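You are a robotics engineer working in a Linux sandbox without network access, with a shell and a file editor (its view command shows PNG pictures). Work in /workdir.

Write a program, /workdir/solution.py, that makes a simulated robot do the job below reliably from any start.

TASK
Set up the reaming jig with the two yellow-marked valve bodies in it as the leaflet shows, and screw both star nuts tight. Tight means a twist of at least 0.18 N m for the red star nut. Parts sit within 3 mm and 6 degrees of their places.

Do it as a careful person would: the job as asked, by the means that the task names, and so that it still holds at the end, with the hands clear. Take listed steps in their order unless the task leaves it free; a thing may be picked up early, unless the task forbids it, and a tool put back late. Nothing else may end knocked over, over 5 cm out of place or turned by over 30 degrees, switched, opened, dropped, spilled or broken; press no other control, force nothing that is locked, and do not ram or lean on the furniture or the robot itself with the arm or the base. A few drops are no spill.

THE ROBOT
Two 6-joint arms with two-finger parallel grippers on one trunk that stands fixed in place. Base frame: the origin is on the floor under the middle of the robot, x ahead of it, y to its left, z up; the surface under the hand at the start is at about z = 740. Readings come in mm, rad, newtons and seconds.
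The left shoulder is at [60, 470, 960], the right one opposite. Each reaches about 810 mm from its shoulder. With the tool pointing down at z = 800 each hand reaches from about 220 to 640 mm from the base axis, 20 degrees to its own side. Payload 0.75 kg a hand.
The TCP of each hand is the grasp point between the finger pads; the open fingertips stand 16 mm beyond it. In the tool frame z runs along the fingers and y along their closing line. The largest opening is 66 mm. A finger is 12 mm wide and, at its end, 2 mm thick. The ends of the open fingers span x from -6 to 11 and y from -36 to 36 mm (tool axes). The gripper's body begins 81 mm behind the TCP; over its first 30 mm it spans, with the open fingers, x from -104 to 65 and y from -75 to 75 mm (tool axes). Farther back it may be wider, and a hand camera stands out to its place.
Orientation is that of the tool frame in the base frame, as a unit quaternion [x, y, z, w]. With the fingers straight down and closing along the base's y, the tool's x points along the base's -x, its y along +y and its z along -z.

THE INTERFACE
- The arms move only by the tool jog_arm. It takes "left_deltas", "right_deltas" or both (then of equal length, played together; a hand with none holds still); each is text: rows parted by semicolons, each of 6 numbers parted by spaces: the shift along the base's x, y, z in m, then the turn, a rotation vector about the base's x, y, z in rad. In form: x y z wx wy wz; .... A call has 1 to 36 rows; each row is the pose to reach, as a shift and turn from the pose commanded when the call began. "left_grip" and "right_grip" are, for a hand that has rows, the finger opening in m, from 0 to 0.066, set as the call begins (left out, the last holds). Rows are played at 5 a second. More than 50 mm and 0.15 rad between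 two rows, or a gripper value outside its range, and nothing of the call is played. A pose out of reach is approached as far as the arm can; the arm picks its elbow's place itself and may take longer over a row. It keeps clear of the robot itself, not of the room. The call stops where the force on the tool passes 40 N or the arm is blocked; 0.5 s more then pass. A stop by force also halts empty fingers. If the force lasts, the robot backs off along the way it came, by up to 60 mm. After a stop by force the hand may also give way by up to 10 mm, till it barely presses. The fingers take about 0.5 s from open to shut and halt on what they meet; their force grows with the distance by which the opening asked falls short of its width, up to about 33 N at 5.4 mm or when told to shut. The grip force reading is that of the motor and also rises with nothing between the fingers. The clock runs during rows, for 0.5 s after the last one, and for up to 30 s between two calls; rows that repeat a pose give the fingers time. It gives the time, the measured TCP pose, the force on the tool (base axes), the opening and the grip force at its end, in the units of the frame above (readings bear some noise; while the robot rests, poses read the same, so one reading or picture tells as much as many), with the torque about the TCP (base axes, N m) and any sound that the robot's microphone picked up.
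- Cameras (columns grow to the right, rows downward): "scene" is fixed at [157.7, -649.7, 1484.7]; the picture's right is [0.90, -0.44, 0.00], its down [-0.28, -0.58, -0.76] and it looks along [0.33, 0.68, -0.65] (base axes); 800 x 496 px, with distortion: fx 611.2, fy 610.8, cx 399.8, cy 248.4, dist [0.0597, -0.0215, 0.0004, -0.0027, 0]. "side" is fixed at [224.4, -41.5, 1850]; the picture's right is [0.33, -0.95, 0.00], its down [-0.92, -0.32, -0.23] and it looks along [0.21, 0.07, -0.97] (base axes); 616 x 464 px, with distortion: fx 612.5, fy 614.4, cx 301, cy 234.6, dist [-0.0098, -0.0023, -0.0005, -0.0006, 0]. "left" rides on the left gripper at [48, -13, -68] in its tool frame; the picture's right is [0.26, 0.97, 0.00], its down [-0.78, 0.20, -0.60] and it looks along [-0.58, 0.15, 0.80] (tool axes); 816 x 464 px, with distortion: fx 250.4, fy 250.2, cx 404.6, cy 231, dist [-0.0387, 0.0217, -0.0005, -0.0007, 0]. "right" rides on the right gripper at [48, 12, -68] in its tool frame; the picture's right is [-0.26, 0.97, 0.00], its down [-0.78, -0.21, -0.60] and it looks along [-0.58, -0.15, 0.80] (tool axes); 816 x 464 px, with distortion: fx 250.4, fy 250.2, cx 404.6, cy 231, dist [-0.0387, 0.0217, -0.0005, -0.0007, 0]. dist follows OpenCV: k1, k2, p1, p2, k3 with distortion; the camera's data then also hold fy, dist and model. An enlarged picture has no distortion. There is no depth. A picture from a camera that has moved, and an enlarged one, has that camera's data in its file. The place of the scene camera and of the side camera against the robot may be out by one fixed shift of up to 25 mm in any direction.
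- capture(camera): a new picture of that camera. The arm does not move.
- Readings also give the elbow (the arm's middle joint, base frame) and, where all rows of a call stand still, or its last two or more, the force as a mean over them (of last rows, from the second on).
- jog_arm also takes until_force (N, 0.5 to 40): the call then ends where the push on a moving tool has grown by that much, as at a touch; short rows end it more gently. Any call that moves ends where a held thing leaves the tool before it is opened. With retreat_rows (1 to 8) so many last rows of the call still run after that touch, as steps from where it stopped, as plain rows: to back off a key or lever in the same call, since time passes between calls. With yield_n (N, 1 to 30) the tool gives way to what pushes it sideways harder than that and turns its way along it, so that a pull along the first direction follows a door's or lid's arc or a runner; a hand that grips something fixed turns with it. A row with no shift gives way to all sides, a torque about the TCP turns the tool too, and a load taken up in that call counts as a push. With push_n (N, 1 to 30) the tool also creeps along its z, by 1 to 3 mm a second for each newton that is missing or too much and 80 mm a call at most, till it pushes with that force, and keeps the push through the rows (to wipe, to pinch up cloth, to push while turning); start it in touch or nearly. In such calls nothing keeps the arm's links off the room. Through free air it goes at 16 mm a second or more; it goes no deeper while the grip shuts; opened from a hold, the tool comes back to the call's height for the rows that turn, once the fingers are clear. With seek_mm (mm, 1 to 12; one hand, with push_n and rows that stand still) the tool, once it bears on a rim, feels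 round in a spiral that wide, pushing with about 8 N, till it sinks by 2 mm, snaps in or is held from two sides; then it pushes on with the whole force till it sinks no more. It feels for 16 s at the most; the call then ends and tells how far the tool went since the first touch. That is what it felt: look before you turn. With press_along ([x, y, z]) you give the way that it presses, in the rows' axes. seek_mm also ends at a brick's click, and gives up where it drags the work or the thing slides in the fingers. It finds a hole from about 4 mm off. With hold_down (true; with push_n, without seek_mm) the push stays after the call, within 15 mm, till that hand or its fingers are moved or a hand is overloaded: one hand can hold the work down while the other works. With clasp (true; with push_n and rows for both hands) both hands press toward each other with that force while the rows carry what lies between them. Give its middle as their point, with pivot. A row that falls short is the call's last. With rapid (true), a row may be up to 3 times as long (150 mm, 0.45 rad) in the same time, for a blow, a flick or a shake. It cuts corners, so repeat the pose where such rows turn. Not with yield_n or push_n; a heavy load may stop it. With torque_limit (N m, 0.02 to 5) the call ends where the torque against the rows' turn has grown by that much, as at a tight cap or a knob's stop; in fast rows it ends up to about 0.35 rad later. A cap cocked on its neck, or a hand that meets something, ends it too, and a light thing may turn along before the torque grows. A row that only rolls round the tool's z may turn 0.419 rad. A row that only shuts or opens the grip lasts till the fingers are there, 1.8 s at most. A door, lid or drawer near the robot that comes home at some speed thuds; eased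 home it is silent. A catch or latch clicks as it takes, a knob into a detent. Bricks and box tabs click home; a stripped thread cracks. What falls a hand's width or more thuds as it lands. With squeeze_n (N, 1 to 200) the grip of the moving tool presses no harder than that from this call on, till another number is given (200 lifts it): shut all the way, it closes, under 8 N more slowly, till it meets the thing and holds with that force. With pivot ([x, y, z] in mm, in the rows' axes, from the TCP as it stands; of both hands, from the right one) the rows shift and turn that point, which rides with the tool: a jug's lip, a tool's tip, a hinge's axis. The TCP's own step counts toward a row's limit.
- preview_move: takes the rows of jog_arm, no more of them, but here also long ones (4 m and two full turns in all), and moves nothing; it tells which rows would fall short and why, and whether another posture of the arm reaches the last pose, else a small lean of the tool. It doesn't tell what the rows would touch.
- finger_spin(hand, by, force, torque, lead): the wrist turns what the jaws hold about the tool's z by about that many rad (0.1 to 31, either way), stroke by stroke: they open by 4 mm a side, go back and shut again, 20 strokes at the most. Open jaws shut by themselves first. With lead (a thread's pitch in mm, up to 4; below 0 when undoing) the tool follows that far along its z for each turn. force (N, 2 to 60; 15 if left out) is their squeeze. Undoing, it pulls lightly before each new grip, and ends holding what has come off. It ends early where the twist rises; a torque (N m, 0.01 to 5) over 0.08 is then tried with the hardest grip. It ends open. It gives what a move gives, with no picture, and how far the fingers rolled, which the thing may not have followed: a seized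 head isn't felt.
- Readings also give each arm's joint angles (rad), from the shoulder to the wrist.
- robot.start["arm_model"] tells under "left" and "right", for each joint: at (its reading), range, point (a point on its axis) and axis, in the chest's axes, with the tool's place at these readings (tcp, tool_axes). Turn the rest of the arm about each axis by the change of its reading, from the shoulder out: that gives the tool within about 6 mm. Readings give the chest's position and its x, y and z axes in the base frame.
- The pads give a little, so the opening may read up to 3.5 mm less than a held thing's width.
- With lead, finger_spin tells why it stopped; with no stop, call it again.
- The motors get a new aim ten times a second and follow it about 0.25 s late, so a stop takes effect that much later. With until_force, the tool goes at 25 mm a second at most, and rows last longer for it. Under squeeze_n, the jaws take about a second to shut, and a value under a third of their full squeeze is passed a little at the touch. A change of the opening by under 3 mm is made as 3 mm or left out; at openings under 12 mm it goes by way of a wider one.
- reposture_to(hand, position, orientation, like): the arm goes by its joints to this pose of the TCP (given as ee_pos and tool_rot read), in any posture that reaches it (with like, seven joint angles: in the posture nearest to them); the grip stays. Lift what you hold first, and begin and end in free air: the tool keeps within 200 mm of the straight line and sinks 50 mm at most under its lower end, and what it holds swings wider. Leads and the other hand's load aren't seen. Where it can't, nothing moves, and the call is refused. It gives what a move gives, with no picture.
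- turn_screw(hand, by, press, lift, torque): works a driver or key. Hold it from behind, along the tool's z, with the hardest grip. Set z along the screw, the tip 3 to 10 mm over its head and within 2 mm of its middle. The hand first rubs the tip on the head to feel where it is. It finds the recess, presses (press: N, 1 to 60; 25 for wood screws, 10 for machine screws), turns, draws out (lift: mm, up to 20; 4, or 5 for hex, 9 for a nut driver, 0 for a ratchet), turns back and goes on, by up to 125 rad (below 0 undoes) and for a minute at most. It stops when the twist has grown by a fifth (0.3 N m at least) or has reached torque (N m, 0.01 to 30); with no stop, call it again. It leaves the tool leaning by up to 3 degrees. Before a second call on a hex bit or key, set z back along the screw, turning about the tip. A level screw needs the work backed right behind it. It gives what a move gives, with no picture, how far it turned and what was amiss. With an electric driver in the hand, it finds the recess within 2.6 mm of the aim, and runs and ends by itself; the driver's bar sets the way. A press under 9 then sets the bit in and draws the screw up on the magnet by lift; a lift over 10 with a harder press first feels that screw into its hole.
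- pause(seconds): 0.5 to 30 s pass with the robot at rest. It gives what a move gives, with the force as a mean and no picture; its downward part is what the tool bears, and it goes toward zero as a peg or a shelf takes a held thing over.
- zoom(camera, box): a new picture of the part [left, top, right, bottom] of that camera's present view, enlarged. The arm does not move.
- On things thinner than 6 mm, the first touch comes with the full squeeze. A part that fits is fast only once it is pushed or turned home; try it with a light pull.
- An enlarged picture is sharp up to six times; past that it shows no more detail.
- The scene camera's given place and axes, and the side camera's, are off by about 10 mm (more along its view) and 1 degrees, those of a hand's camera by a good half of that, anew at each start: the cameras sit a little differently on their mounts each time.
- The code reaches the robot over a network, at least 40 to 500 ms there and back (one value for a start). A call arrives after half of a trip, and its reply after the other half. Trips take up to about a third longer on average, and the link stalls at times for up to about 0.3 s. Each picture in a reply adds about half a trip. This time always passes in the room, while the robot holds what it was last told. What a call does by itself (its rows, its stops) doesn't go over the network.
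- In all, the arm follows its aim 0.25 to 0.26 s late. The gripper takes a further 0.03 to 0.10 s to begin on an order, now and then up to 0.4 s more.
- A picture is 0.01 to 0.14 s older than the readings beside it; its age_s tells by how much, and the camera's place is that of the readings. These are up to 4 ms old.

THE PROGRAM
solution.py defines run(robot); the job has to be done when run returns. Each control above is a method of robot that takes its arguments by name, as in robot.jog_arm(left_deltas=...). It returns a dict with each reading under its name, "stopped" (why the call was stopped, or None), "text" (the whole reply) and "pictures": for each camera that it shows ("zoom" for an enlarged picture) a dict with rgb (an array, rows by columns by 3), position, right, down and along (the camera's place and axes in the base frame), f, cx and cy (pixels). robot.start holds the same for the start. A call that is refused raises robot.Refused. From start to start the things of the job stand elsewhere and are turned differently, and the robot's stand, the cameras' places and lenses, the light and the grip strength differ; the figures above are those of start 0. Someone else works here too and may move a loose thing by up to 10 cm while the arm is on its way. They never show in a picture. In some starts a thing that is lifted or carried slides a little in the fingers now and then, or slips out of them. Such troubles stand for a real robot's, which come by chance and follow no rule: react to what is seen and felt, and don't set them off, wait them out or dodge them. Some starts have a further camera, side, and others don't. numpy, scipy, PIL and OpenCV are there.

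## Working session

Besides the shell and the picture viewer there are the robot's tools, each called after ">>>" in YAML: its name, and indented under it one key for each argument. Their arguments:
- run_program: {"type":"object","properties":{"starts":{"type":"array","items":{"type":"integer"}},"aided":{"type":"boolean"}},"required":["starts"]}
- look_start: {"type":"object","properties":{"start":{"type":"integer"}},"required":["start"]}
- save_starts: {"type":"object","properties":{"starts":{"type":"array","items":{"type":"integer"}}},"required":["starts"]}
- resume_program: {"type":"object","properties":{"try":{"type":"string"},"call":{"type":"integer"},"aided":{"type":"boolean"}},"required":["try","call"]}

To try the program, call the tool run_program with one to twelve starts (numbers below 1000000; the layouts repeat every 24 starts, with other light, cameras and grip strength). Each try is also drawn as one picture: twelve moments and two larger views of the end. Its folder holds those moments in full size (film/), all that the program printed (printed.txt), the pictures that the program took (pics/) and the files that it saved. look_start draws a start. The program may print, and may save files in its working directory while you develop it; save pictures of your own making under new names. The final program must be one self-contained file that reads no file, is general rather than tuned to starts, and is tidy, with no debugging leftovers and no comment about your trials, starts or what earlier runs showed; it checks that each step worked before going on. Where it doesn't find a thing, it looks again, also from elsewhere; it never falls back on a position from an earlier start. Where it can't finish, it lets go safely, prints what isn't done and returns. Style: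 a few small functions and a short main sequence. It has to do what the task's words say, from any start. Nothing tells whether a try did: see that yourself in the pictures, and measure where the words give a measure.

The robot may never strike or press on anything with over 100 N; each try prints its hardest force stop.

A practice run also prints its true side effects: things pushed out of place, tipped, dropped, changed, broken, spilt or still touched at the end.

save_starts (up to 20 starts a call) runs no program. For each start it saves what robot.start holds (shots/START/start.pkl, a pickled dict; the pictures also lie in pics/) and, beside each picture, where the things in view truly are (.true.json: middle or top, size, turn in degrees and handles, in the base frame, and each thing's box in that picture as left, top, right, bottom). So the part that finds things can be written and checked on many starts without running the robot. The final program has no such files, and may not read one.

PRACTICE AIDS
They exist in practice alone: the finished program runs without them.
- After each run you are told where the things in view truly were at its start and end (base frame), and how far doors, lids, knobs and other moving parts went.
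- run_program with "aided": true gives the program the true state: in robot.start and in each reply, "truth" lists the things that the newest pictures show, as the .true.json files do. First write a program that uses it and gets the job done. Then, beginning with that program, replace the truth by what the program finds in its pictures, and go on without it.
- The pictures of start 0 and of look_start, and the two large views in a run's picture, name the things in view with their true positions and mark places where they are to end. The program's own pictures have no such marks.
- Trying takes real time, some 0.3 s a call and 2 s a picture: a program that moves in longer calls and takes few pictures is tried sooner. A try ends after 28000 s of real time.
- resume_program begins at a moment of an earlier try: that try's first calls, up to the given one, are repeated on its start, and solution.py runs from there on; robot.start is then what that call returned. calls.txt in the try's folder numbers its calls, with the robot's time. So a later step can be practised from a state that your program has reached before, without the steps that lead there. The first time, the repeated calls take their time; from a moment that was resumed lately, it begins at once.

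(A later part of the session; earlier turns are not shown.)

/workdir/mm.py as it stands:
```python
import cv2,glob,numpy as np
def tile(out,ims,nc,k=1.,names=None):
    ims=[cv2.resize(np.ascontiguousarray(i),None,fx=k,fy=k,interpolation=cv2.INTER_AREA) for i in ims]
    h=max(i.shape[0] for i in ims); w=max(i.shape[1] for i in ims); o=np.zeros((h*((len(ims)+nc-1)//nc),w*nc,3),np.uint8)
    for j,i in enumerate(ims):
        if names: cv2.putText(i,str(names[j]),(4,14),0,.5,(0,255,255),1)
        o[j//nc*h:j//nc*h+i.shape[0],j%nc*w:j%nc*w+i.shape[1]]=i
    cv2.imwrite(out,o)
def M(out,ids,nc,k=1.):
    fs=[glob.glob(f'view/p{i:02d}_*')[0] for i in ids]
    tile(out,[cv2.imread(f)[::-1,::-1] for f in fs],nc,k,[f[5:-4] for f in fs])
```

>>> run_program:
  starts: [333,336,337,338,339,340,341,342,343,345,346,347]

```text
start 333: the program ran to its end; ended at 1700 s after 792 calls; force stops 0; side effects: none; picture: runs/046_start333/film.png
truly, at the start (base frame, mm): black vee block middle [327.0, 158.0, 753.0], turned -76.0 degrees; black vee block middle [387.0, 85.0, 753.0], turned 95.0 degrees; black vee block middle [537.0, 176.0, 753.0], turned 53.0 degrees; black vee block middle [416.0, 34.0, 753.0], turned 149.0 degrees; black vee block middle [473.0, 181.0, 753.0], turned 160.0 degrees; black vee block middle [429.0, 114.0, 753.0], turned -130.0 degrees; blue bridge plate middle [329.0, -94.0, 746.0], turned 92.0 degrees; yellow-marked valve body middle [638.0, -82.0, 765.0], turned 83.0 degrees; guide pillar middle [587.0, 291.0, 789.0], turned -101.0 degrees; knurled guide bush middle [411.0, -197.0, 751.0], turned -24.0 degrees; thick brass washer middle [363.0, -319.0, 744.0], turned 149.0 degrees; yellow-marked valve body middle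 [351.0, -472.0, 765.0], turned -3.0 degrees; guide pillar middle [577.0, 242.0, 789.0], turned -101.0 degrees; knurled guide bush middle [544.0, -334.0, 751.0], turned 96.0 degrees; thick brass washer middle [487.0, -376.0, 744.0], turned -15.0 degrees; red star nut middle [518.0, -266.0, 750.0], turned 101.0 degrees
truly, at the end (base frame, mm): black vee block middle [520.0, 27.0, 766.0], turned 1.0 degrees; black vee block middle [520.0, -126.0, 766.0], turned 0.0 degrees; black vee block middle [493.0, 1.0, 766.0], turned 91.0 degrees; black vee block middle [521.0, -72.0, 766.0], turned 180.0 degrees; black vee block middle [493.0, -100.0, 766.0], turned 90.0 degrees; black vee block middle [520.0, -27.0, 766.0], turned -179.0 degrees; blue bridge plate middle [521.0, -49.0, 829.0], turned -90.0 degrees; yellow-marked valve body middle [509.0, -100.0, 798.0], turned -90.0 degrees; guide pillar middle [520.0, -182.0, 792.0], turned -142.0 degrees; knurled guide bush middle [521.0, 1.0, 836.0], turned 114.0 degrees; thick brass washer middle [521.0, 52.0, 839.0], turned 53.0 degrees; yellow-marked valve body middle [508.0, 1.0, 798.0], turned -89.0 degrees; guide pillar middle [520.0, 82.0, 792.0], turned -126.0 degrees; knurled guide bush middle [521.0, -99.0, 835.0], turned 119.0 degrees; thick brass washer middle [520.0, -151.0, 839.0], turned 37.0 degrees; red star nut middle [520.0, 52.0, 853.0], turned 16.0 degrees

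start 336: the program ran to its end; ended at 1884 s after 917 calls; force stops 0; side effects: none; picture: runs/046_start336/film.png
truly, at the start (base frame, mm): black vee block middle [440.0, 266.0, 753.0], turned -36.0 degrees; black vee block middle [339.0, 455.0, 753.0], turned -50.0 degrees; black vee block middle [586.0, 361.0, 753.0], turned -173.0 degrees; black vee block middle [396.0, 320.0, 753.0], turned -159.0 degrees; black vee block middle [584.0, 189.0, 753.0], turned -132.0 degrees; black vee block middle [559.0, 239.0, 753.0], turned -32.0 degrees; blue bridge plate middle [321.0, 114.0, 746.0], turned 66.0 degrees; yellow-marked valve body middle [676.0, -318.0, 765.0], turned -8.0 degrees; guide pillar middle [510.0, 345.0, 789.0], turned -90.0 degrees; knurled guide bush middle [519.0, -195.0, 751.0], turned 137.0 degrees; thick brass washer middle [404.0, -147.0, 744.0], turned 130.0 degrees; yellow-marked valve body middle [589.0, -61.0, 765.0], turned -95.0 degrees; guide pillar middle [510.0, 295.0, 789.0], turned -90.0 degrees; knurled guide bush middle [349.0, -209.0, 751.0], turned 164.0 degrees; thick brass washer middle [326.0, -117.0, 744.0], turned 162.0 degrees; red star nut middle [409.0, -257.0, 750.0], turned 25.0 degrees
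truly, at the end (base frame, mm): black vee block middle [443.0, 100.0, 766.0], turned -90.0 degrees; black vee block middle [470.0, -27.0, 766.0], turned 0.0 degrees; black vee block middle [471.0, 27.0, 766.0], turned 180.0 degrees; black vee block middle [470.0, 73.0, 766.0], turned 0.0 degrees; black vee block middle [470.0, 127.0, 766.0], turned 0.0 degrees; black vee block middle [443.0, 1.0, 766.0], turned -90.0 degrees; blue bridge plate middle [470.0, 50.0, 829.0], turned 90.0 degrees; yellow-marked valve body middle [458.0, 100.0, 798.0], turned -90.0 degrees; guide pillar middle [470.0, -82.0, 791.0], turned -107.0 degrees; knurled guide bush middle [470.0, 0.0, 835.0], turned 159.0 degrees; thick brass washer middle [470.0, -51.0, 839.0], turned 148.0 degrees; yellow-marked valve body middle [459.0, 0.0, 798.0], turned -90.0 degrees; guide pillar middle [470.0, 182.0, 791.0], turned -163.0 degrees; knurled guide bush middle [470.0, 100.0, 836.0], turned 46.0 degrees; thick brass washer middle [471.0, 152.0, 839.0], turned 175.0 degrees; red star nut middle [470.0, -52.0, 853.0], turned -138.0 degrees

start 337: the program ran to its end; ended at 1719 s after 744 calls; force stops 0; side effects: none; picture: runs/046_start337/film.png
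truly, at the start (base frame, mm): black vee block middle [293.0, 398.0, 753.0], turned 46.0 degrees; black vee block middle [277.0, 334.0, 753.0], turned 38.0 degrees; black vee block middle [395.0, 322.0, 753.0], turned -154.0 degrees; black vee block middle [572.0, 189.0, 753.0], turned 48.0 degrees; black vee block middle [583.0, 247.0, 753.0], turned 165.0 degrees; black vee block middle [545.0, 300.0, 753.0], turned -92.0 degrees; blue bridge plate middle [307.0, 146.0, 746.0], turned 107.0 degrees; yellow-marked valve body middle [591.0, 118.0, 765.0], turned 158.0 degrees; guide pillar middle [486.0, 402.0, 789.0], turned -114.0 degrees; knurled guide bush middle [371.0, -340.0, 751.0], turned -121.0 degrees; thick brass washer middle [325.0, -41.0, 744.0], turned -75.0 degrees; yellow-marked valve body middle [495.0, -200.0, 765.0], turned -69.0 degrees; guide pillar middle [465.0, 356.0, 789.0], turned -114.0 degrees; knurled guide bush middle [573.0, -259.0, 751.0], turned 154.0 degrees; thick brass washer middle [268.0, -274.0, 744.0], turned -80.0 degrees; red star nut middle [399.0, -130.0, 750.0], turned 37.0 degrees
truly, at the end (base frame, mm): black vee block middle [443.0, 150.0, 766.0], turned -90.0 degrees; black vee block middle [443.0, 50.0, 766.0], turned 90.0 degrees; black vee block middle [470.0, 77.0, 766.0], turned 180.0 degrees; black vee block middle [470.0, 177.0, 766.0], turned -180.0 degrees; black vee block middle [470.0, 123.0, 766.0], turned 0.0 degrees; black vee block middle [470.0, 23.0, 766.0], turned 180.0 degrees; blue bridge plate middle [471.0, 100.0, 829.0], turned 90.0 degrees; yellow-marked valve body middle [458.0, 150.0, 798.0], turned -90.0 degrees; guide pillar middle [470.0, 232.0, 792.0], turned 156.0 degrees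; knurled guide bush middle [471.0, 51.0, 835.0], turned 108.0 degrees; thick brass washer middle [470.0, -2.0, 839.0], turned -40.0 degrees; yellow-marked valve body middle [458.0, 50.0, 798.0], turned -90.0 degrees; guide pillar middle [470.0, -32.0, 792.0], turned 8.0 degrees; knurled guide bush middle [471.0, 150.0, 836.0], turned -141.0 degrees; thick brass washer middle [470.0, 202.0, 839.0], turned -165.0 degrees; red star nut middle [470.0, 202.0, 853.0], turned 79.0 degrees

start 338: the program ran to its end; ended at 1766 s after 851 calls; force stops 0; side effects: none; picture: runs/046_start338/film.png
truly, at the start (base frame, mm): black vee block middle [407.0, 309.0, 753.0], turned -144.0 degrees; black vee block middle [408.0, 178.0, 753.0], turned 175.0 degrees; black vee block middle [621.0, 233.0, 753.0], turned -79.0 degrees; black vee block middle [626.0, 166.0, 753.0], turned 52.0 degrees; black vee block middle [325.0, 189.0, 753.0], turned 52.0 degrees; black vee block middle [359.0, 385.0, 753.0], turned 12.0 degrees; blue bridge plate middle [395.0, -37.0, 746.0], turned -75.0 degrees; yellow-marked valve body middle [633.0, 37.0, 765.0], turned 159.0 degrees; guide pillar middle [535.0, 361.0, 789.0], turned -98.0 degrees; knurled guide bush middle [568.0, -154.0, 751.0], turned 133.0 degrees; thick brass washer middle [549.0, -412.0, 744.0], turned -97.0 degrees; yellow-marked valve body middle [477.0, -297.0, 765.0], turned 11.0 degrees; guide pillar middle [528.0, 312.0, 789.0], turned -98.0 degrees; knurled guide bush middle [376.0, -226.0, 751.0], turned 166.0 degrees; thick brass washer middle [607.0, -58.0, 744.0], turned -131.0 degrees; red star nut middle [300.0, 23.0, 750.0], turned 115.0 degrees
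truly, at the end (base frame, mm): black vee block middle [520.0, 127.0, 766.0], turned 179.0 degrees; black vee block middle [520.0, -27.0, 766.0], turned -180.0 degrees; black vee block middle [520.0, 27.0, 766.0], turned -180.0 degrees; black vee block middle [493.0, 100.0, 766.0], turned 89.0 degrees; black vee block middle [493.0, 0.0, 766.0], turned 90.0 degrees; black vee block middle [520.0, 73.0, 766.0], turned 179.0 degrees; blue bridge plate middle [520.0, 50.0, 829.0], turned -90.0 degrees; yellow-marked valve body middle [508.0, 100.0, 798.0], turned -91.0 degrees; guide pillar middle [520.0, -82.0, 791.0], turned -120.0 degrees; knurled guide bush middle [520.0, 1.0, 836.0], turned 95.0 degrees; thick brass washer middle [520.0, 153.0, 839.0], turned -38.0 degrees; yellow-marked valve body middle [508.0, 1.0, 798.0], turned -90.0 degrees; guide pillar middle [520.0, 182.0, 792.0], turned -164.0 degrees; knurled guide bush middle [521.0, 100.0, 835.0], turned -143.0 degrees; thick brass washer middle [519.0, -52.0, 839.0], turned -146.0 degrees; red star nut middle [520.0, -52.0, 853.0], turned 70.0 degrees

start 339: the program ran to its end; ended at 1579 s after 761 calls; force stops 0; side effects: none; picture: runs/046_start339/film.png
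truly, at the start (base frame, mm): black vee block middle [558.0, 127.0, 753.0], turned 141.0 degrees; black vee block middle [480.0, 413.0, 753.0], turned -133.0 degrees; black vee block middle [393.0, 347.0, 753.0], turned 140.0 degrees; black vee block middle [299.0, 192.0, 753.0], turned 51.0 degrees; black vee block middle [320.0, 438.0, 753.0], turned 49.0 degrees; black vee block middle [419.0, 228.0, 753.0], turned 152.0 degrees; blue bridge plate middle [314.0, 11.0, 746.0], turned 113.0 degrees; yellow-marked valve body middle [462.0, -202.0, 765.0], turned 91.0 degrees; guide pillar middle [570.0, 312.0, 789.0], turned -100.0 degrees; knurled guide bush middle [460.0, -331.0, 751.0], turned -101.0 degrees; thick brass washer middle [567.0, 13.0, 744.0], turned -174.0 degrees; yellow-marked valve body middle [697.0, -163.0, 765.0], turned 118.0 degrees; guide pillar middle [561.0, 263.0, 789.0], turned -100.0 degrees; knurled guide bush middle [542.0, -231.0, 751.0], turned -71.0 degrees; thick brass washer middle [342.0, -342.0, 744.0], turned 8.0 degrees; red star nut middle [389.0, -356.0, 750.0], turned 84.0 degrees
truly, at the end (base frame, mm): black vee block middle [443.0, 50.0, 766.0], turned -90.0 degrees; black vee block middle [470.0, 77.0, 766.0], turned -180.0 degrees; black vee block middle [470.0, -23.0, 766.0], turned 0.0 degrees; black vee block middle [443.0, -50.0, 766.0], turned 90.0 degrees; black vee block middle [470.0, 24.0, 766.0], turned -180.0 degrees; black vee block middle [470.0, -77.0, 766.0], turned -180.0 degrees; blue bridge plate middle [470.0, 0.0, 829.0], turned 90.0 degrees; yellow-marked valve body middle [459.0, 50.0, 798.0], turned -90.0 degrees; guide pillar middle [470.0, -132.0, 791.0], turned -120.0 degrees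; knurled guide bush middle [470.0, 51.0, 836.0], turned 43.0 degrees; thick brass washer middle [471.0, 102.0, 839.0], turned 165.0 degrees; yellow-marked valve body middle [458.0, -50.0, 798.0], turned -90.0 degrees; guide pillar middle [470.0, 132.0, 791.0], turned -164.0 degrees; knurled guide bush middle [470.0, -50.0, 835.0], turned -58.0 degrees; thick brass washer middle [470.0, -101.0, 839.0], turned 129.0 degrees; red star nut middle [470.0, 102.0, 853.0], turned -118.0 degrees

start 340: the program ran to its end; ended at 1743 s after 842 calls; force stops 0; side effects: none; picture: runs/046_start340/film.png
truly, at the start (base frame, mm): black vee block middle [369.0, 46.0, 753.0], turned -142.0 degrees; black vee block middle [392.0, 232.0, 753.0], turned 11.0 degrees; black vee block middle [395.0, 142.0, 753.0], turned 124.0 degrees; black vee block middle [616.0, -79.0, 753.0], turned 112.0 degrees; black vee block middle [442.0, 281.0, 753.0], turned 0.0 degrees; black vee block middle [353.0, 141.0, 753.0], turned 70.0 degrees; blue bridge plate middle [380.0, -154.0, 746.0], turned -86.0 degrees; yellow-marked valve body middle [593.0, -169.0, 765.0], turned -151.0 degrees; guide pillar middle [624.0, 258.0, 789.0], turned -77.0 degrees; knurled guide bush middle [444.0, -124.0, 751.0], turned 137.0 degrees; thick brass washer middle [485.0, -300.0, 744.0], turned 146.0 degrees; yellow-marked valve body middle [723.0, -403.0, 765.0], turned -28.0 degrees; guide pillar middle [635.0, 210.0, 789.0], turned -77.0 degrees; knurled guide bush middle [464.0, -354.0, 751.0], turned 125.0 degrees; thick brass washer middle [460.0, -451.0, 744.0], turned 79.0 degrees; red star nut middle [309.0, -144.0, 750.0], turned 19.0 degrees
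truly, at the end (base frame, mm): black vee block middle [520.0, -127.0, 766.0], turned -180.0 degrees; black vee block middle [493.0, -100.0, 766.0], turned 90.0 degrees; black vee block middle [520.0, -73.0, 766.0], turned 0.0 degrees; black vee block middle [493.0, 0.0, 766.0], turned 90.0 degrees; black vee block middle [520.0, 27.0, 766.0], turned 0.0 degrees; black vee block middle [520.0, -27.0, 766.0], turned 0.0 degrees; blue bridge plate middle [520.0, -50.0, 829.0], turned 90.0 degrees; yellow-marked valve body middle [508.0, 1.0, 798.0], turned -90.0 degrees; guide pillar middle [520.0, -182.0, 792.0], turned -97.0 degrees; knurled guide bush middle [521.0, -100.0, 835.0], turned 174.0 degrees; thick brass washer middle [520.0, -152.0, 839.0], turned 154.0 degrees; yellow-marked valve body middle [508.0, -100.0, 798.0], turned -90.0 degrees; guide pillar middle [520.0, 82.0, 791.0], turned -104.0 degrees; knurled guide bush middle [520.0, 0.0, 836.0], turned 5.0 degrees; thick brass washer middle [521.0, 52.0, 839.0], turned 24.0 degrees; red star nut middle [520.0, 52.0, 853.0], turned 40.0 degrees

start 341: the program ran to its end; ended at 1905 s after 888 calls; force stops 0; side effects: none; picture: runs/046_start341/film.png
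truly, at the start (base frame, mm): black vee block middle [475.0, 329.0, 753.0], turned 99.0 degrees; black vee block middle [606.0, 92.0, 753.0], turned 79.0 degrees; black vee block middle [390.0, 161.0, 753.0], turned -93.0 degrees; black vee block middle [607.0, -75.0, 753.0], turned 131.0 degrees; black vee block middle [328.0, 117.0, 753.0], turned -65.0 degrees; black vee block middle [443.0, 66.0, 753.0], turned -122.0 degrees; blue bridge plate middle [396.0, -127.0, 746.0], turned 91.0 degrees; yellow-marked valve body middle [557.0, -307.0, 765.0], turned 158.0 degrees; guide pillar middle [542.0, 244.0, 789.0], turned -99.0 degrees; knurled guide bush middle [614.0, -135.0, 751.0], turned 60.0 degrees; thick brass washer middle [623.0, -207.0, 744.0], turned 150.0 degrees; yellow-marked valve body middle [503.0, -422.0, 765.0], turned -148.0 degrees; guide pillar middle [535.0, 195.0, 789.0], turned -99.0 degrees; knurled guide bush middle [327.0, -218.0, 751.0], turned -88.0 degrees; thick brass washer middle [312.0, -316.0, 744.0], turned 5.0 degrees; red star nut middle [397.0, -492.0, 750.0], turned -59.0 degrees
truly, at the end (base frame, mm): black vee block middle [520.0, 27.0, 766.0], turned -180.0 degrees; black vee block middle [493.0, -99.0, 766.0], turned -90.0 degrees; black vee block middle [520.0, -27.0, 766.0], turned -180.0 degrees; black vee block middle [493.0, 0.0, 766.0], turned 90.0 degrees; black vee block middle [520.0, -127.0, 766.0], turned -180.0 degrees; black vee block middle [520.0, -73.0, 766.0], turned 0.0 degrees; blue bridge plate middle [521.0, -50.0, 829.0], turned 90.0 degrees; yellow-marked valve body middle [509.0, 0.0, 798.0], turned -90.0 degrees; guide pillar middle [520.0, -182.0, 792.0], turned -130.0 degrees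; knurled guide bush middle [521.0, -100.0, 835.0], turned 119.0 degrees; thick brass washer middle [520.0, -152.0, 839.0], turned 171.0 degrees; yellow-marked valve body middle [509.0, -99.0, 798.0], turned -90.0 degrees; guide pillar middle [520.0, 82.0, 792.0], turned -136.0 degrees; knurled guide bush middle [521.0, 0.0, 836.0], turned 120.0 degrees; thick brass washer middle [521.0, 52.0, 839.0], turned -79.0 degrees; red star nut middle [520.0, 52.0, 853.0], turned 14.0 degrees

start 342: the program ran to its end; ended at 1916 s after 846 calls; force stops 0; side effects: none; picture: runs/046_start342/film.png
truly, at the start (base frame, mm): black vee block middle [397.0, 274.0, 753.0], turned -125.0 degrees; black vee block middle [389.0, 425.0, 753.0], turned -139.0 degrees; black vee block middle [437.0, 460.0, 753.0], turned -24.0 degrees; black vee block middle [491.0, 306.0, 753.0], turned -40.0 degrees; black vee block middle [309.0, 195.0, 753.0], turned -42.0 degrees; black vee block middle [486.0, 244.0, 753.0], turned 39.0 degrees; blue bridge plate middle [404.0, 40.0, 746.0], turned -83.0 degrees; yellow-marked valve body middle [645.0, -244.0, 765.0], turned 149.0 degrees; guide pillar middle [635.0, 331.0, 789.0], turned -111.0 degrees; knurled guide bush middle [323.0, -46.0, 751.0], turned 176.0 degrees; thick brass washer middle [441.0, -291.0, 744.0], turned -160.0 degrees; yellow-marked valve body middle [451.0, -377.0, 765.0], turned 151.0 degrees; guide pillar middle [617.0, 284.0, 789.0], turned -111.0 degrees; knurled guide bush middle [359.0, -181.0, 751.0], turned 76.0 degrees; thick brass washer middle [513.0, -139.0, 744.0], turned -69.0 degrees; red star nut middle [506.0, -263.0, 750.0], turned 118.0 degrees
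truly, at the end (base frame, mm): black vee block middle [493.0, 0.0, 766.0], turned 90.0 degrees; black vee block middle [520.0, 127.0, 766.0], turned 180.0 degrees; black vee block middle [520.0, 27.0, 766.0], turned -180.0 degrees; black vee block middle [520.0, -27.0, 766.0], turned -180.0 degrees; black vee block middle [520.0, 73.0, 766.0], turned 180.0 degrees; black vee block middle [493.0, 100.0, 766.0], turned -90.0 degrees; blue bridge plate middle [521.0, 50.0, 829.0], turned -90.0 degrees; yellow-marked valve body middle [508.0, 0.0, 798.0], turned -90.0 degrees; guide pillar middle [520.0, 182.0, 792.0], turned -159.0 degrees; knurled guide bush middle [521.0, 100.0, 836.0], turned -169.0 degrees; thick brass washer middle [520.0, 152.0, 839.0], turned -86.0 degrees; yellow-marked valve body middle [508.0, 100.0, 798.0], turned -90.0 degrees; guide pillar middle [520.0, -82.0, 792.0], turned -158.0 degrees; knurled guide bush middle [521.0, 1.0, 835.0], turned -177.0 degrees; thick brass washer middle [521.0, -52.0, 839.0], turned -92.0 degrees; red star nut middle [520.0, 152.0, 853.0], turned 170.0 degrees

start 343: the program ran to its end; ended at 1844 s after 833 calls; force stops 0; side effects: none; picture: runs/046_start343/film.png
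truly, at the start (base frame, mm): black vee block middle [338.0, 211.0, 753.0], turned -23.0 degrees; black vee block middle [624.0, 265.0, 753.0], turned -160.0 degrees; black vee block middle [382.0, 127.0, 753.0], turned -14.0 degrees; black vee block middle [620.0, -239.0, 753.0], turned 9.0 degrees; black vee block middle [526.0, 213.0, 753.0], turned -65.0 degrees; black vee block middle [574.0, 60.0, 753.0], turned -87.0 degrees; blue bridge plate middle [370.0, -150.0, 746.0], turned -89.0 degrees; yellow-marked valve body middle [724.0, -294.0, 765.0], turned 6.0 degrees; guide pillar middle [464.0, 105.0, 789.0], turned -104.0 degrees; knurled guide bush middle [700.0, -421.0, 751.0], turned -63.0 degrees; thick brass washer middle [649.0, -329.0, 744.0], turned -133.0 degrees; yellow-marked valve body middle [431.0, -502.0, 765.0], turned 58.0 degrees; guide pillar middle [452.0, 57.0, 789.0], turned -104.0 degrees; knurled guide bush middle [309.0, -155.0, 751.0], turned -151.0 degrees; thick brass washer middle [381.0, -420.0, 744.0], turned 75.0 degrees; red star nut middle [378.0, -339.0, 750.0], turned -166.0 degrees
truly, at the end (base frame, mm): black vee block middle [520.0, -173.0, 766.0], turned 180.0 degrees; black vee block middle [520.0, -127.0, 766.0], turned 180.0 degrees; black vee block middle [520.0, -227.0, 766.0], turned 180.0 degrees; black vee block middle [493.0, -200.0, 766.0], turned -90.0 degrees; black vee block middle [520.0, -73.0, 766.0], turned 0.0 degrees; black vee block middle [493.0, -100.0, 766.0], turned -90.0 degrees; blue bridge plate middle [520.0, -150.0, 829.0], turned -90.0 degrees; yellow-marked valve body middle [508.0, -200.0, 798.0], turned -90.0 degrees; guide pillar middle [520.0, -282.0, 791.0], turned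 -31.0 degrees; knurled guide bush middle [521.0, -200.0, 835.0], turned -45.0 degrees; thick brass washer middle [520.0, -252.0, 839.0], turned -100.0 degrees; yellow-marked valve body middle [508.0, -100.0, 798.0], turned -90.0 degrees; guide pillar middle [520.0, -18.0, 791.0], turned -142.0 degrees; knurled guide bush middle [521.0, -100.0, 836.0], turned -119.0 degrees; thick brass washer middle [521.0, -48.0, 839.0], turned -32.0 degrees; red star nut middle [520.0, -252.0, 853.0], turned -12.0 degrees

start 345: the program ran to its end; ended at 1606 s after 721 calls; force stops 0; side effects: none; picture: runs/046_start345/film.png
truly, at the start (base frame, mm): black vee block middle [586.0, 166.0, 753.0], turned -105.0 degrees; black vee block middle [370.0, -12.0, 753.0], turned 21.0 degrees; black vee block middle [425.0, 228.0, 753.0], turned 63.0 degrees; black vee block middle [490.0, 215.0, 753.0], turned 96.0 degrees; black vee block middle [278.0, 166.0, 753.0], turned -156.0 degrees; black vee block middle [427.0, 183.0, 753.0], turned -24.0 degrees; blue bridge plate middle [295.0, -26.0, 746.0], turned 86.0 degrees; yellow-marked valve body middle [604.0, -74.0, 765.0], turned -71.0 degrees; guide pillar middle [523.0, 336.0, 789.0], turned -116.0 degrees; knurled guide bush middle [562.0, -228.0, 751.0], turned 54.0 degrees; thick brass washer middle [455.0, -351.0, 744.0], turned -87.0 degrees; yellow-marked valve body middle [572.0, -364.0, 765.0], turned -43.0 degrees; guide pillar middle [501.0, 291.0, 789.0], turned -116.0 degrees; knurled guide bush middle [280.0, -347.0, 751.0], turned 168.0 degrees; thick brass washer middle [318.0, -227.0, 744.0], turned -24.0 degrees; red star nut middle [421.0, -279.0, 750.0], turned 60.0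 degrees
truly, at the end (base frame, mm): black vee block middle [470.0, -23.0, 766.0], turned -180.0 degrees; black vee block middle [471.0, -77.0, 766.0], turned -180.0 degrees; black vee block middle [443.0, -49.0, 766.0], turned 90.0 degrees; black vee block middle [443.0, 50.0, 766.0], turned -90.0 degrees; black vee block middle [470.0, 23.0, 766.0], turned 0.0 degrees; black vee block middle [470.0, 77.0, 766.0], turned -180.0 degrees; blue bridge plate middle [471.0, 0.0, 829.0], turned 90.0 degrees; yellow-marked valve body middle [459.0, -50.0, 798.0], turned -90.0 degrees; guide pillar middle [470.0, -132.0, 791.0], turned -14.0 degrees; knurled guide bush middle [471.0, -49.0, 835.0], turned 69.0 degrees; thick brass washer middle [471.0, 102.0, 839.0], turned -60.0 degrees; yellow-marked valve body middle [458.0, 51.0, 798.0], turned -90.0 degrees; guide pillar middle [470.0, 132.0, 792.0], turned -168.0 degrees; knurled guide bush middle [471.0, 51.0, 836.0], turned -16.0 degrees; thick brass washer middle [471.0, -102.0, 839.0], turned -24.0 degrees; red star nut middle [470.0, 102.0, 853.0], turned -52.0 degrees

start 346: the program ran to its end; ended at 1699 s after 691 calls; force stops 0; side effects: none; picture: runs/046_start346/film.png
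truly, at the start (base frame, mm): black vee block middle [356.0, 300.0, 753.0], turned 176.0 degrees; black vee block middle [311.0, 258.0, 753.0], turned -7.0 degrees; black vee block middle [442.0, 179.0, 753.0], turned 172.0 degrees; black vee block middle [550.0, -55.0, 753.0], turned -173.0 degrees; black vee block middle [565.0, 107.0, 753.0], turned -98.0 degrees; black vee block middle [375.0, 101.0, 753.0], turned -93.0 degrees; blue bridge plate middle [285.0, -77.0, 746.0], turned 83.0 degrees; yellow-marked valve body middle [470.0, -216.0, 765.0], turned 110.0 degrees; guide pillar middle [532.0, 299.0, 789.0], turned -66.0 degrees; knurled guide bush middle [538.0, -448.0, 751.0], turned 145.0 degrees; thick brass washer middle [285.0, -305.0, 744.0], turned 152.0 degrees; yellow-marked valve body middle [470.0, -348.0, 765.0], turned 54.0 degrees; guide pillar middle [553.0, 254.0, 789.0], turned -66.0 degrees; knurled guide bush middle [579.0, -104.0, 751.0], turned 164.0 degrees; thick brass washer middle [359.0, -83.0, 744.0], turned 47.0 degrees; red star nut middle [269.0, -362.0, 750.0], turned -104.0 degrees
truly, at the end (base frame, mm): black vee block middle [470.0, -23.0, 766.0], turned 180.0 degrees; black vee block middle [470.0, 77.0, 766.0], turned -180.0 degrees; black vee block middle [443.0, -50.0, 766.0], turned 90.0 degrees; black vee block middle [443.0, 50.0, 766.0], turned -90.0 degrees; black vee block middle [470.0, 23.0, 766.0], turned 0.0 degrees; black vee block middle [470.0, -77.0, 766.0], turned 180.0 degrees; blue bridge plate middle [470.0, 0.0, 829.0], turned -90.0 degrees; yellow-marked valve body middle [458.0, -50.0, 798.0], turned -90.0 degrees; guide pillar middle [470.0, -132.0, 791.0], turned -22.0 degrees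; knurled guide bush middle [471.0, 50.0, 836.0], turned -84.0 degrees; thick brass washer middle [470.0, -102.0, 839.0], turned -138.0 degrees; yellow-marked valve body middle [458.0, 51.0, 798.0], turned -90.0 degrees; guide pillar middle [470.0, 132.0, 792.0], turned -125.0 degrees; knurled guide bush middle [470.0, -50.0, 835.0], turned 48.0 degrees; thick brass washer middle [471.0, 102.0, 839.0], turned 65.0 degrees; red star nut middle [470.0, 102.0, 853.0], turned 65.0 degrees

start 347: the program ran to its end; ended at 1549 s after 696 calls; force stops 0; side effects: none; picture: runs/046_start347/film.png
truly, at the start (base frame, mm): black vee block middle [509.0, 203.0, 753.0], turned -91.0 degrees; black vee block middle [360.0, 160.0, 753.0], turned 76.0 degrees; black vee block middle [560.0, 310.0, 753.0], turned -139.0 degrees; black vee block middle [278.0, 110.0, 753.0], turned 152.0 degrees; black vee block middle [541.0, 93.0, 753.0], turned -46.0 degrees; black vee block middle [277.0, 161.0, 753.0], turned -49.0 degrees; blue bridge plate middle [289.0, -153.0, 746.0], turned 77.0 degrees; yellow-marked valve body middle [564.0, -303.0, 765.0], turned -180.0 degrees; guide pillar middle [413.0, 327.0, 789.0], turned -109.0 degrees; knurled guide bush middle [429.0, -382.0, 751.0], turned -37.0 degrees; thick brass washer middle [515.0, -456.0, 744.0], turned 157.0 degrees; yellow-marked valve body middle [402.0, -289.0, 765.0], turned -24.0 degrees; guide pillar middle [396.0, 279.0, 789.0], turned -109.0 degrees; knurled guide bush middle [372.0, -379.0, 751.0], turned 105.0 degrees; thick brass washer middle [381.0, 37.0, 744.0], turned -129.0 degrees; red star nut middle [293.0, -385.0, 750.0], turned 13.0 degrees
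truly, at the end (base frame, mm): black vee block middle [470.0, 77.0, 766.0], turned 0.0 degrees; black vee block middle [470.0, 23.0, 766.0], turned 0.0 degrees; black vee block middle [443.0, -50.0, 766.0], turned 91.0 degrees; black vee block middle [470.0, -77.0, 766.0], turned -179.0 degrees; black vee block middle [443.0, 50.0, 766.0], turned 90.0 degrees; black vee block middle [470.0, -23.0, 766.0], turned -179.0 degrees; blue bridge plate middle [471.0, 0.0, 829.0], turned -90.0 degrees; yellow-marked valve body middle [458.0, -49.0, 798.0], turned -89.0 degrees; guide pillar middle [470.0, 132.0, 792.0], turned 179.0 degrees; knurled guide bush middle [471.0, 50.0, 836.0], turned 171.0 degrees; thick brass washer middle [471.0, -102.0, 839.0], turned -160.0 degrees; yellow-marked valve body middle [458.0, 51.0, 798.0], turned -90.0 degrees; guide pillar middle [470.0, -132.0, 792.0], turned -150.0 degrees; knurled guide bush middle [471.0, -50.0, 835.0], turned -129.0 degrees; thick brass washer middle [471.0, 102.0, 839.0], turned -162.0 degrees; red star nut middle [470.0, 102.0, 853.0], turned -139.0 degrees
```

```bash
cd /workdir; cmp final.py solution.py && echo "solution.py == final.py"; wc -c runs/046_*/printed.txt; ls runs/046_start333 runs/046_start333/film; head -c 1200 runs/046_start333/calls.txt; echo ...; tail -n 12 runs/046_start333/calls.txt | cut -c1-400; cat ends.py calls.py
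```

```text
solution.py == final.py
0 runs/046_start333/printed.txt
0 runs/046_start336/printed.txt
0 runs/046_start337/printed.txt
0 runs/046_start338/printed.txt
0 runs/046_start339/printed.txt
0 runs/046_start340/printed.txt
0 runs/046_start341/printed.txt
0 runs/046_start342/printed.txt
0 runs/046_start343/printed.txt
0 runs/046_start345/printed.txt
0 runs/046_start346/printed.txt
0 runs/046_start347/printed.txt
0 total
runs/046_start333:
calls.txt
film
film.png
pics
printed.txt
solution.py

runs/046_start333/film:
00_0s.png
01_39s.png
02_131s.png
03_196s.png
04_275s.png
05_392s.png
06_609s.png
07_836s.png
08_1044s.png
09_1220s.png
10_1508s.png
11_1700s.png
1 2.0 s reposture_to
2 3.7 s reposture_to
3 5.4 s jog_arm
4 5.5 s capture
5 7.7 s jog_arm
6 7.8 s capture
7 10.0 s jog_arm
8 10.1 s capture
9 13.3 s jog_arm
10 13.4 s capture
11 16.1 s jog_arm
12 16.3 s capture
13 19.0 s jog_arm
14 19.2 s capture
15 21.1 s jog_arm
16 21.3 s capture
17 25.0 s jog_arm
18 31.2 s jog_arm
19 31.3 s capture
20 33.5 s jog_arm
21 33.6 s capture
22 35.8 s jog_arm
23 35.9 s capture
24 39.0 s jog_arm
25 39.2 s capture
26 41.9 s jog_arm
27 42.1 s capture
28 44.8 s jog_arm
29 45.0 s capture
30 46.9 s jog_arm
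31 47.1 s capture
32 50.8 s jog_arm
33 87.2 s jog_arm
34 88.1 s jog_arm
35 89.5 s jog_arm
36 89.7 s capture
37 91.7 s jog_arm
38 92.9 s jog_arm
39 94.0 s jog_arm
40 95.6 s jog_arm
41 97.3 s jog_arm
42 106.0 s jog_arm
43 107.8 s jog_arm
44 110.0 s jog_arm
45 110.2 s capture
46 111.9 s jog_arm
47 113.0 s jog_arm
48 114.2 s jog_arm
49 115.5 s jog_arm
50 116.5 s jog_arm
51 117.8 s jog_arm
52 119.5 s jog_arm
53 121.1 s jog_arm
54 121.2 s capture
55 131.0 s jog_arm
56 133.0 s jog_arm
57 134.3 s jog_arm
58 141.8 s jog_arm
59 143.2 s jog_arm
60 143.4 s capture
61 145.1 s jog_arm
62 146.3 s jog_arm
63 148.0 s jog_arm
64 149.4 s jog_arm
65 158.1 s jog_arm
66 160.3 s ...
781 1673.2 s jog_arm
782 1674.9 s jog_arm
783 1676.6 s jog_arm
784 1678.2 s jog_arm
785 1681.5 s jog_arm
786 1683.2 s jog_arm
787 1683.3 s capture
788 1694.0 s jog_arm
789 1696.2 s jog_arm
790 1697.4 s jog_arm
791 1698.5 s jog_arm
792 1699.8 s jog_arm
# last hand pictures of each start of a run -> view/a.png
import sys,glob,cv2,numpy as np
ims=[]
for d in sorted(glob.glob('runs/%s_start*'%sys.argv[1])):
    f=sorted([p for p in glob.glob(d+'/pics/*') if p[-3:] in('png','jpg')],key=lambda p:int(p.split('/')[-1].split('_')[0]))[int(sys.argv[2]) if sys.argv[2:] else -1]
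    im=cv2.resize(cv2.imread(f),(408,232),interpolation=cv2.INTER_AREA); cv2.putText(im,d[-3:]+' '+f.split('/')[-1],(4,16),0,.5,(0,255,255),1); ims.append(im)
while len(ims)%3: ims.append(ims[0]*0)
cv2.imwrite('view/a.png',np.vstack([np.hstack(ims[i:i+3]) for i in range(0,len(ims),3)]))
import sys,numpy as np
from rec import load
L=load(sys.argv[1]); 
for n in range(int(sys.argv[2]),int(sys.argv[3])+1):
    name,k,r=L[n]
    if name=='capture': print(n,'cap'); continue
    h=k.get('hand') or ('left' if 'left_deltas' in k else 'right')
    rows=k.get(h+'_deltas','').split(';')
    print(n,name[:3],h[0],'%.0f'%r['t'],r[h+'_ee_pos'],'g',r[h+'_finger_gap'],'F',np.round(r[h+'_wrist_force']).astype(int),np.delete(r[h+'_joint angles'],2).round(2),len(rows),np.round(np.array(rows[-1].split()[:3],float)*1000,1),(r['stopped'] or '')[:70])
```

```bash
cd /workdir; for d in runs/046_*; do echo "$d: $(grep -ciE 'left the tool' $d/calls.txt) slip-outs, $(grep -ciE 'blocked' $d/calls.txt) blocked, $(grep -ciE 'thud|crack' $d/calls.txt) sounds, $(grep -ciE 'refus' $d/calls.txt) refused"; done; python ends.py 046
```

```text
runs/046_start333: 0 slip-outs, 0 blocked, 0 sounds, 0 refused
runs/046_start336: 0 slip-outs, 0 blocked, 0 sounds, 0 refused
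runs/046_start337: 0 slip-outs, 0 blocked, 0 sounds, 0 refused
runs/046_start338: 0 slip-outs, 0 blocked, 0 sounds, 0 refused
runs/046_start339: 0 slip-outs, 0 blocked, 0 sounds, 0 refused
runs/046_start340: 0 slip-outs, 0 blocked, 0 sounds, 0 refused
runs/046_start341: 0 slip-outs, 0 blocked, 0 sounds, 0 refused
runs/046_start342: 0 slip-outs, 0 blocked, 0 sounds, 0 refused
runs/046_start343: 0 slip-outs, 0 blocked, 0 sounds, 0 refused
runs/046_start345: 0 slip-outs, 0 blocked, 0 sounds, 0 refused
runs/046_start346: 0 slip-outs, 0 blocked, 0 sounds, 0 refused
runs/046_start347: 0 slip-outs, 0 blocked, 0 sounds, 0 refused
```

```bash
cd /workdir; for d in runs/046_*; do echo "$d: $(awk '$1>2 && /reposture_to/{printf "%s ", $1}' $d/calls.txt)"; done; echo; echo "for comparison, the logged batch:"; for d in runs/045_*; do echo "$d: $(awk '$1>2 && /reposture_to/{printf "%s ", $1}' $d/calls.txt)"; done; ls runs/046_start333/pics | head -12; cat tl.py; python - <<'E'
from PIL import Image
print(Image.open('/workdir/runs/046_start333/film/11_1700s.png').size, Image.open('/workdir/runs/046_start333/film.png').size)
E
```

```text
runs/046_start333: 
runs/046_start336: 45 50 80 201 223 264 284 347 
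runs/046_start337: 
runs/046_start338: 
runs/046_start339: 
runs/046_start340: 473 514 
runs/046_start341: 
runs/046_start342: 
runs/046_start343: 
runs/046_start345: 
runs/046_start346: 
runs/046_start347: 

for comparison, the logged batch:
runs/045_start300: 
runs/045_start301: 
runs/045_start302: 
runs/045_start303: 113 152 479 637 
runs/045_start304: 
runs/045_start305: 289 340 362 
runs/045_start306: 
runs/045_start307: 
runs/045_start308: 109 317 371 419 554 588 
runs/045_start310: 
runs/045_start311: 
runs/045_start344: 
000_left.json
000_left.png
000_right.json
000_right.png
000_scene.json
000_scene.png
000_side.json
000_side.png
005_left.json
005_left.png
007_left.json
007_left.png
import sys,glob,cv2
from mm import tile
# tl.py run nc scale crop(0/1) ids...
run,nc,k,crop=sys.argv[1],int(sys.argv[2]),float(sys.argv[3]),int(sys.argv[4])
fs=[f for i in sys.argv[5:] for f in sorted(glob.glob('/workdir/runs/%s/s%04d_*.jpg'%(run,int(i))))]
ims=[cv2.imread(f) for f in fs]
if crop: ims=[i[150:464,200:620] for i in ims]
tile('/workdir/view/a.png',ims,nc,k,[f.split('/')[-1][1:-4] for f in fs])
(640, 400) (1280, 1000)
```

View /workdir/view/a.png

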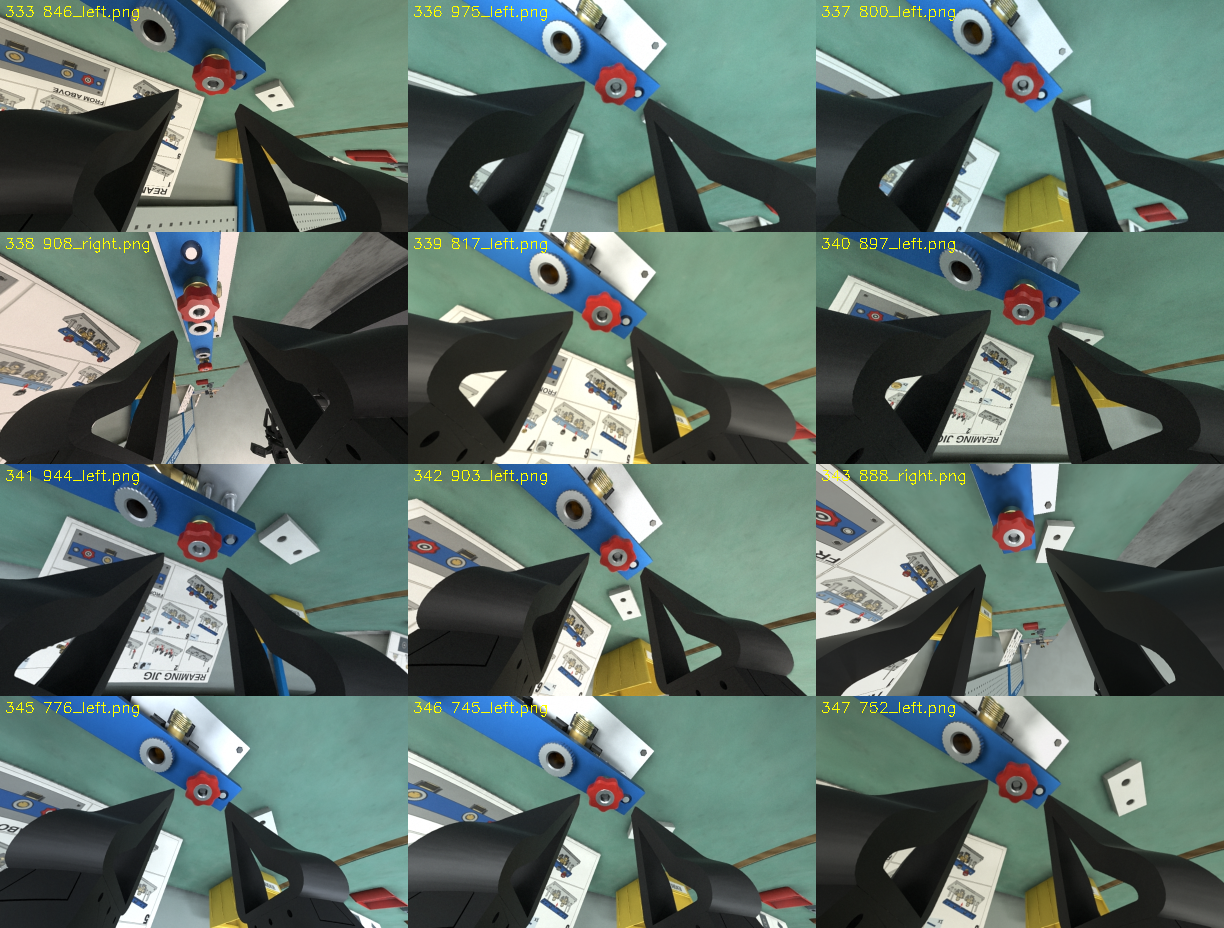

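View /workdir/runs/046_start336/film.png

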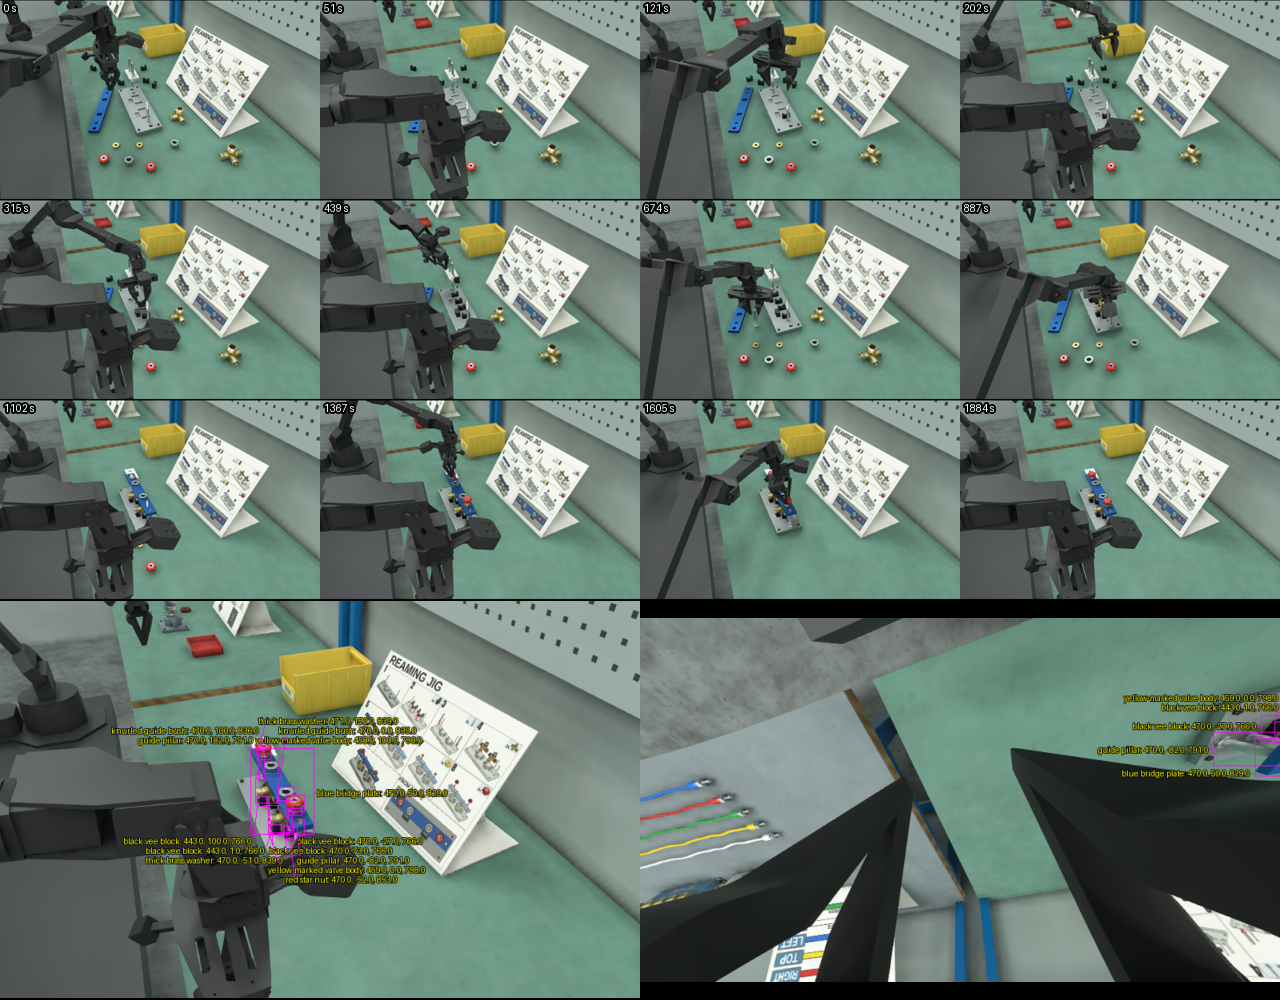

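```bash
cd /workdir; cat > around.py <<'E'
import sys,glob,cv2,numpy as np
def pictures(run):
    calls=[int(l.split()[0]) for l in open(f'runs/{run}/calls.txt') if 'capture' in l]
    files=sorted([p for p in glob.glob(f'runs/{run}/pics/*.png') if not p.split('/')[-1].startswith('000')],key=lambda p:int(p.split('/')[-1].split('_')[0]))
    assert len(calls)==len(files),(len(calls),len(files))
    return list(zip(calls,files))
rows=[]
for arg in sys.argv[2:]:
    run,n=arg.split(':'); n=int(n); P=pictures(run)
    i=next(k for k,(c,_) in enumerate(P) if c>n); row=[]
    for c,f in P[i-1:i+3]:
        im=cv2.resize(cv2.imread(f),(408,232),interpolation=cv2.INTER_AREA); cv2.putText(im,f'{run[-3:]} rep {n}: call {c} {f.split("_")[-1][:-4]}',(4,16),0,.5,(0,255,255),1); row.append(im)
    rows.append(np.hstack(row))
cv2.imwrite(sys.argv[1],np.vstack(rows))
E
python around.py view/b.png 046_start336:45 046_start336:50 046_start336:201 046_start336:264 046_start336:284 046_start340:473
python - <<'E'
import glob,cv2,numpy as np
ims=[]
for d in sorted(glob.glob('/workdir/runs/046_start*')):
    im=cv2.imread(sorted(glob.glob(d+'/film/*.png'))[-1])[60:340,130:450]
    im=cv2.resize(im,(400,350),interpolation=cv2.INTER_CUBIC); cv2.putText(im,d[-3:],(4,18),0,.6,(0,255,255),2); ims.append(im)
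cv2.imwrite('/workdir/view/c.png',np.vstack([np.hstack(ims[i:i+4]) for i in range(0,12,4)]))
E
ls -la view/b.png view/c.png
```

```text
-rw-r--r-- 1 agent agent 3412937 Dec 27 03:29 view/b.png
-rw-r--r-- 1 agent agent 1991034 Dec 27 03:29 view/c.png
```

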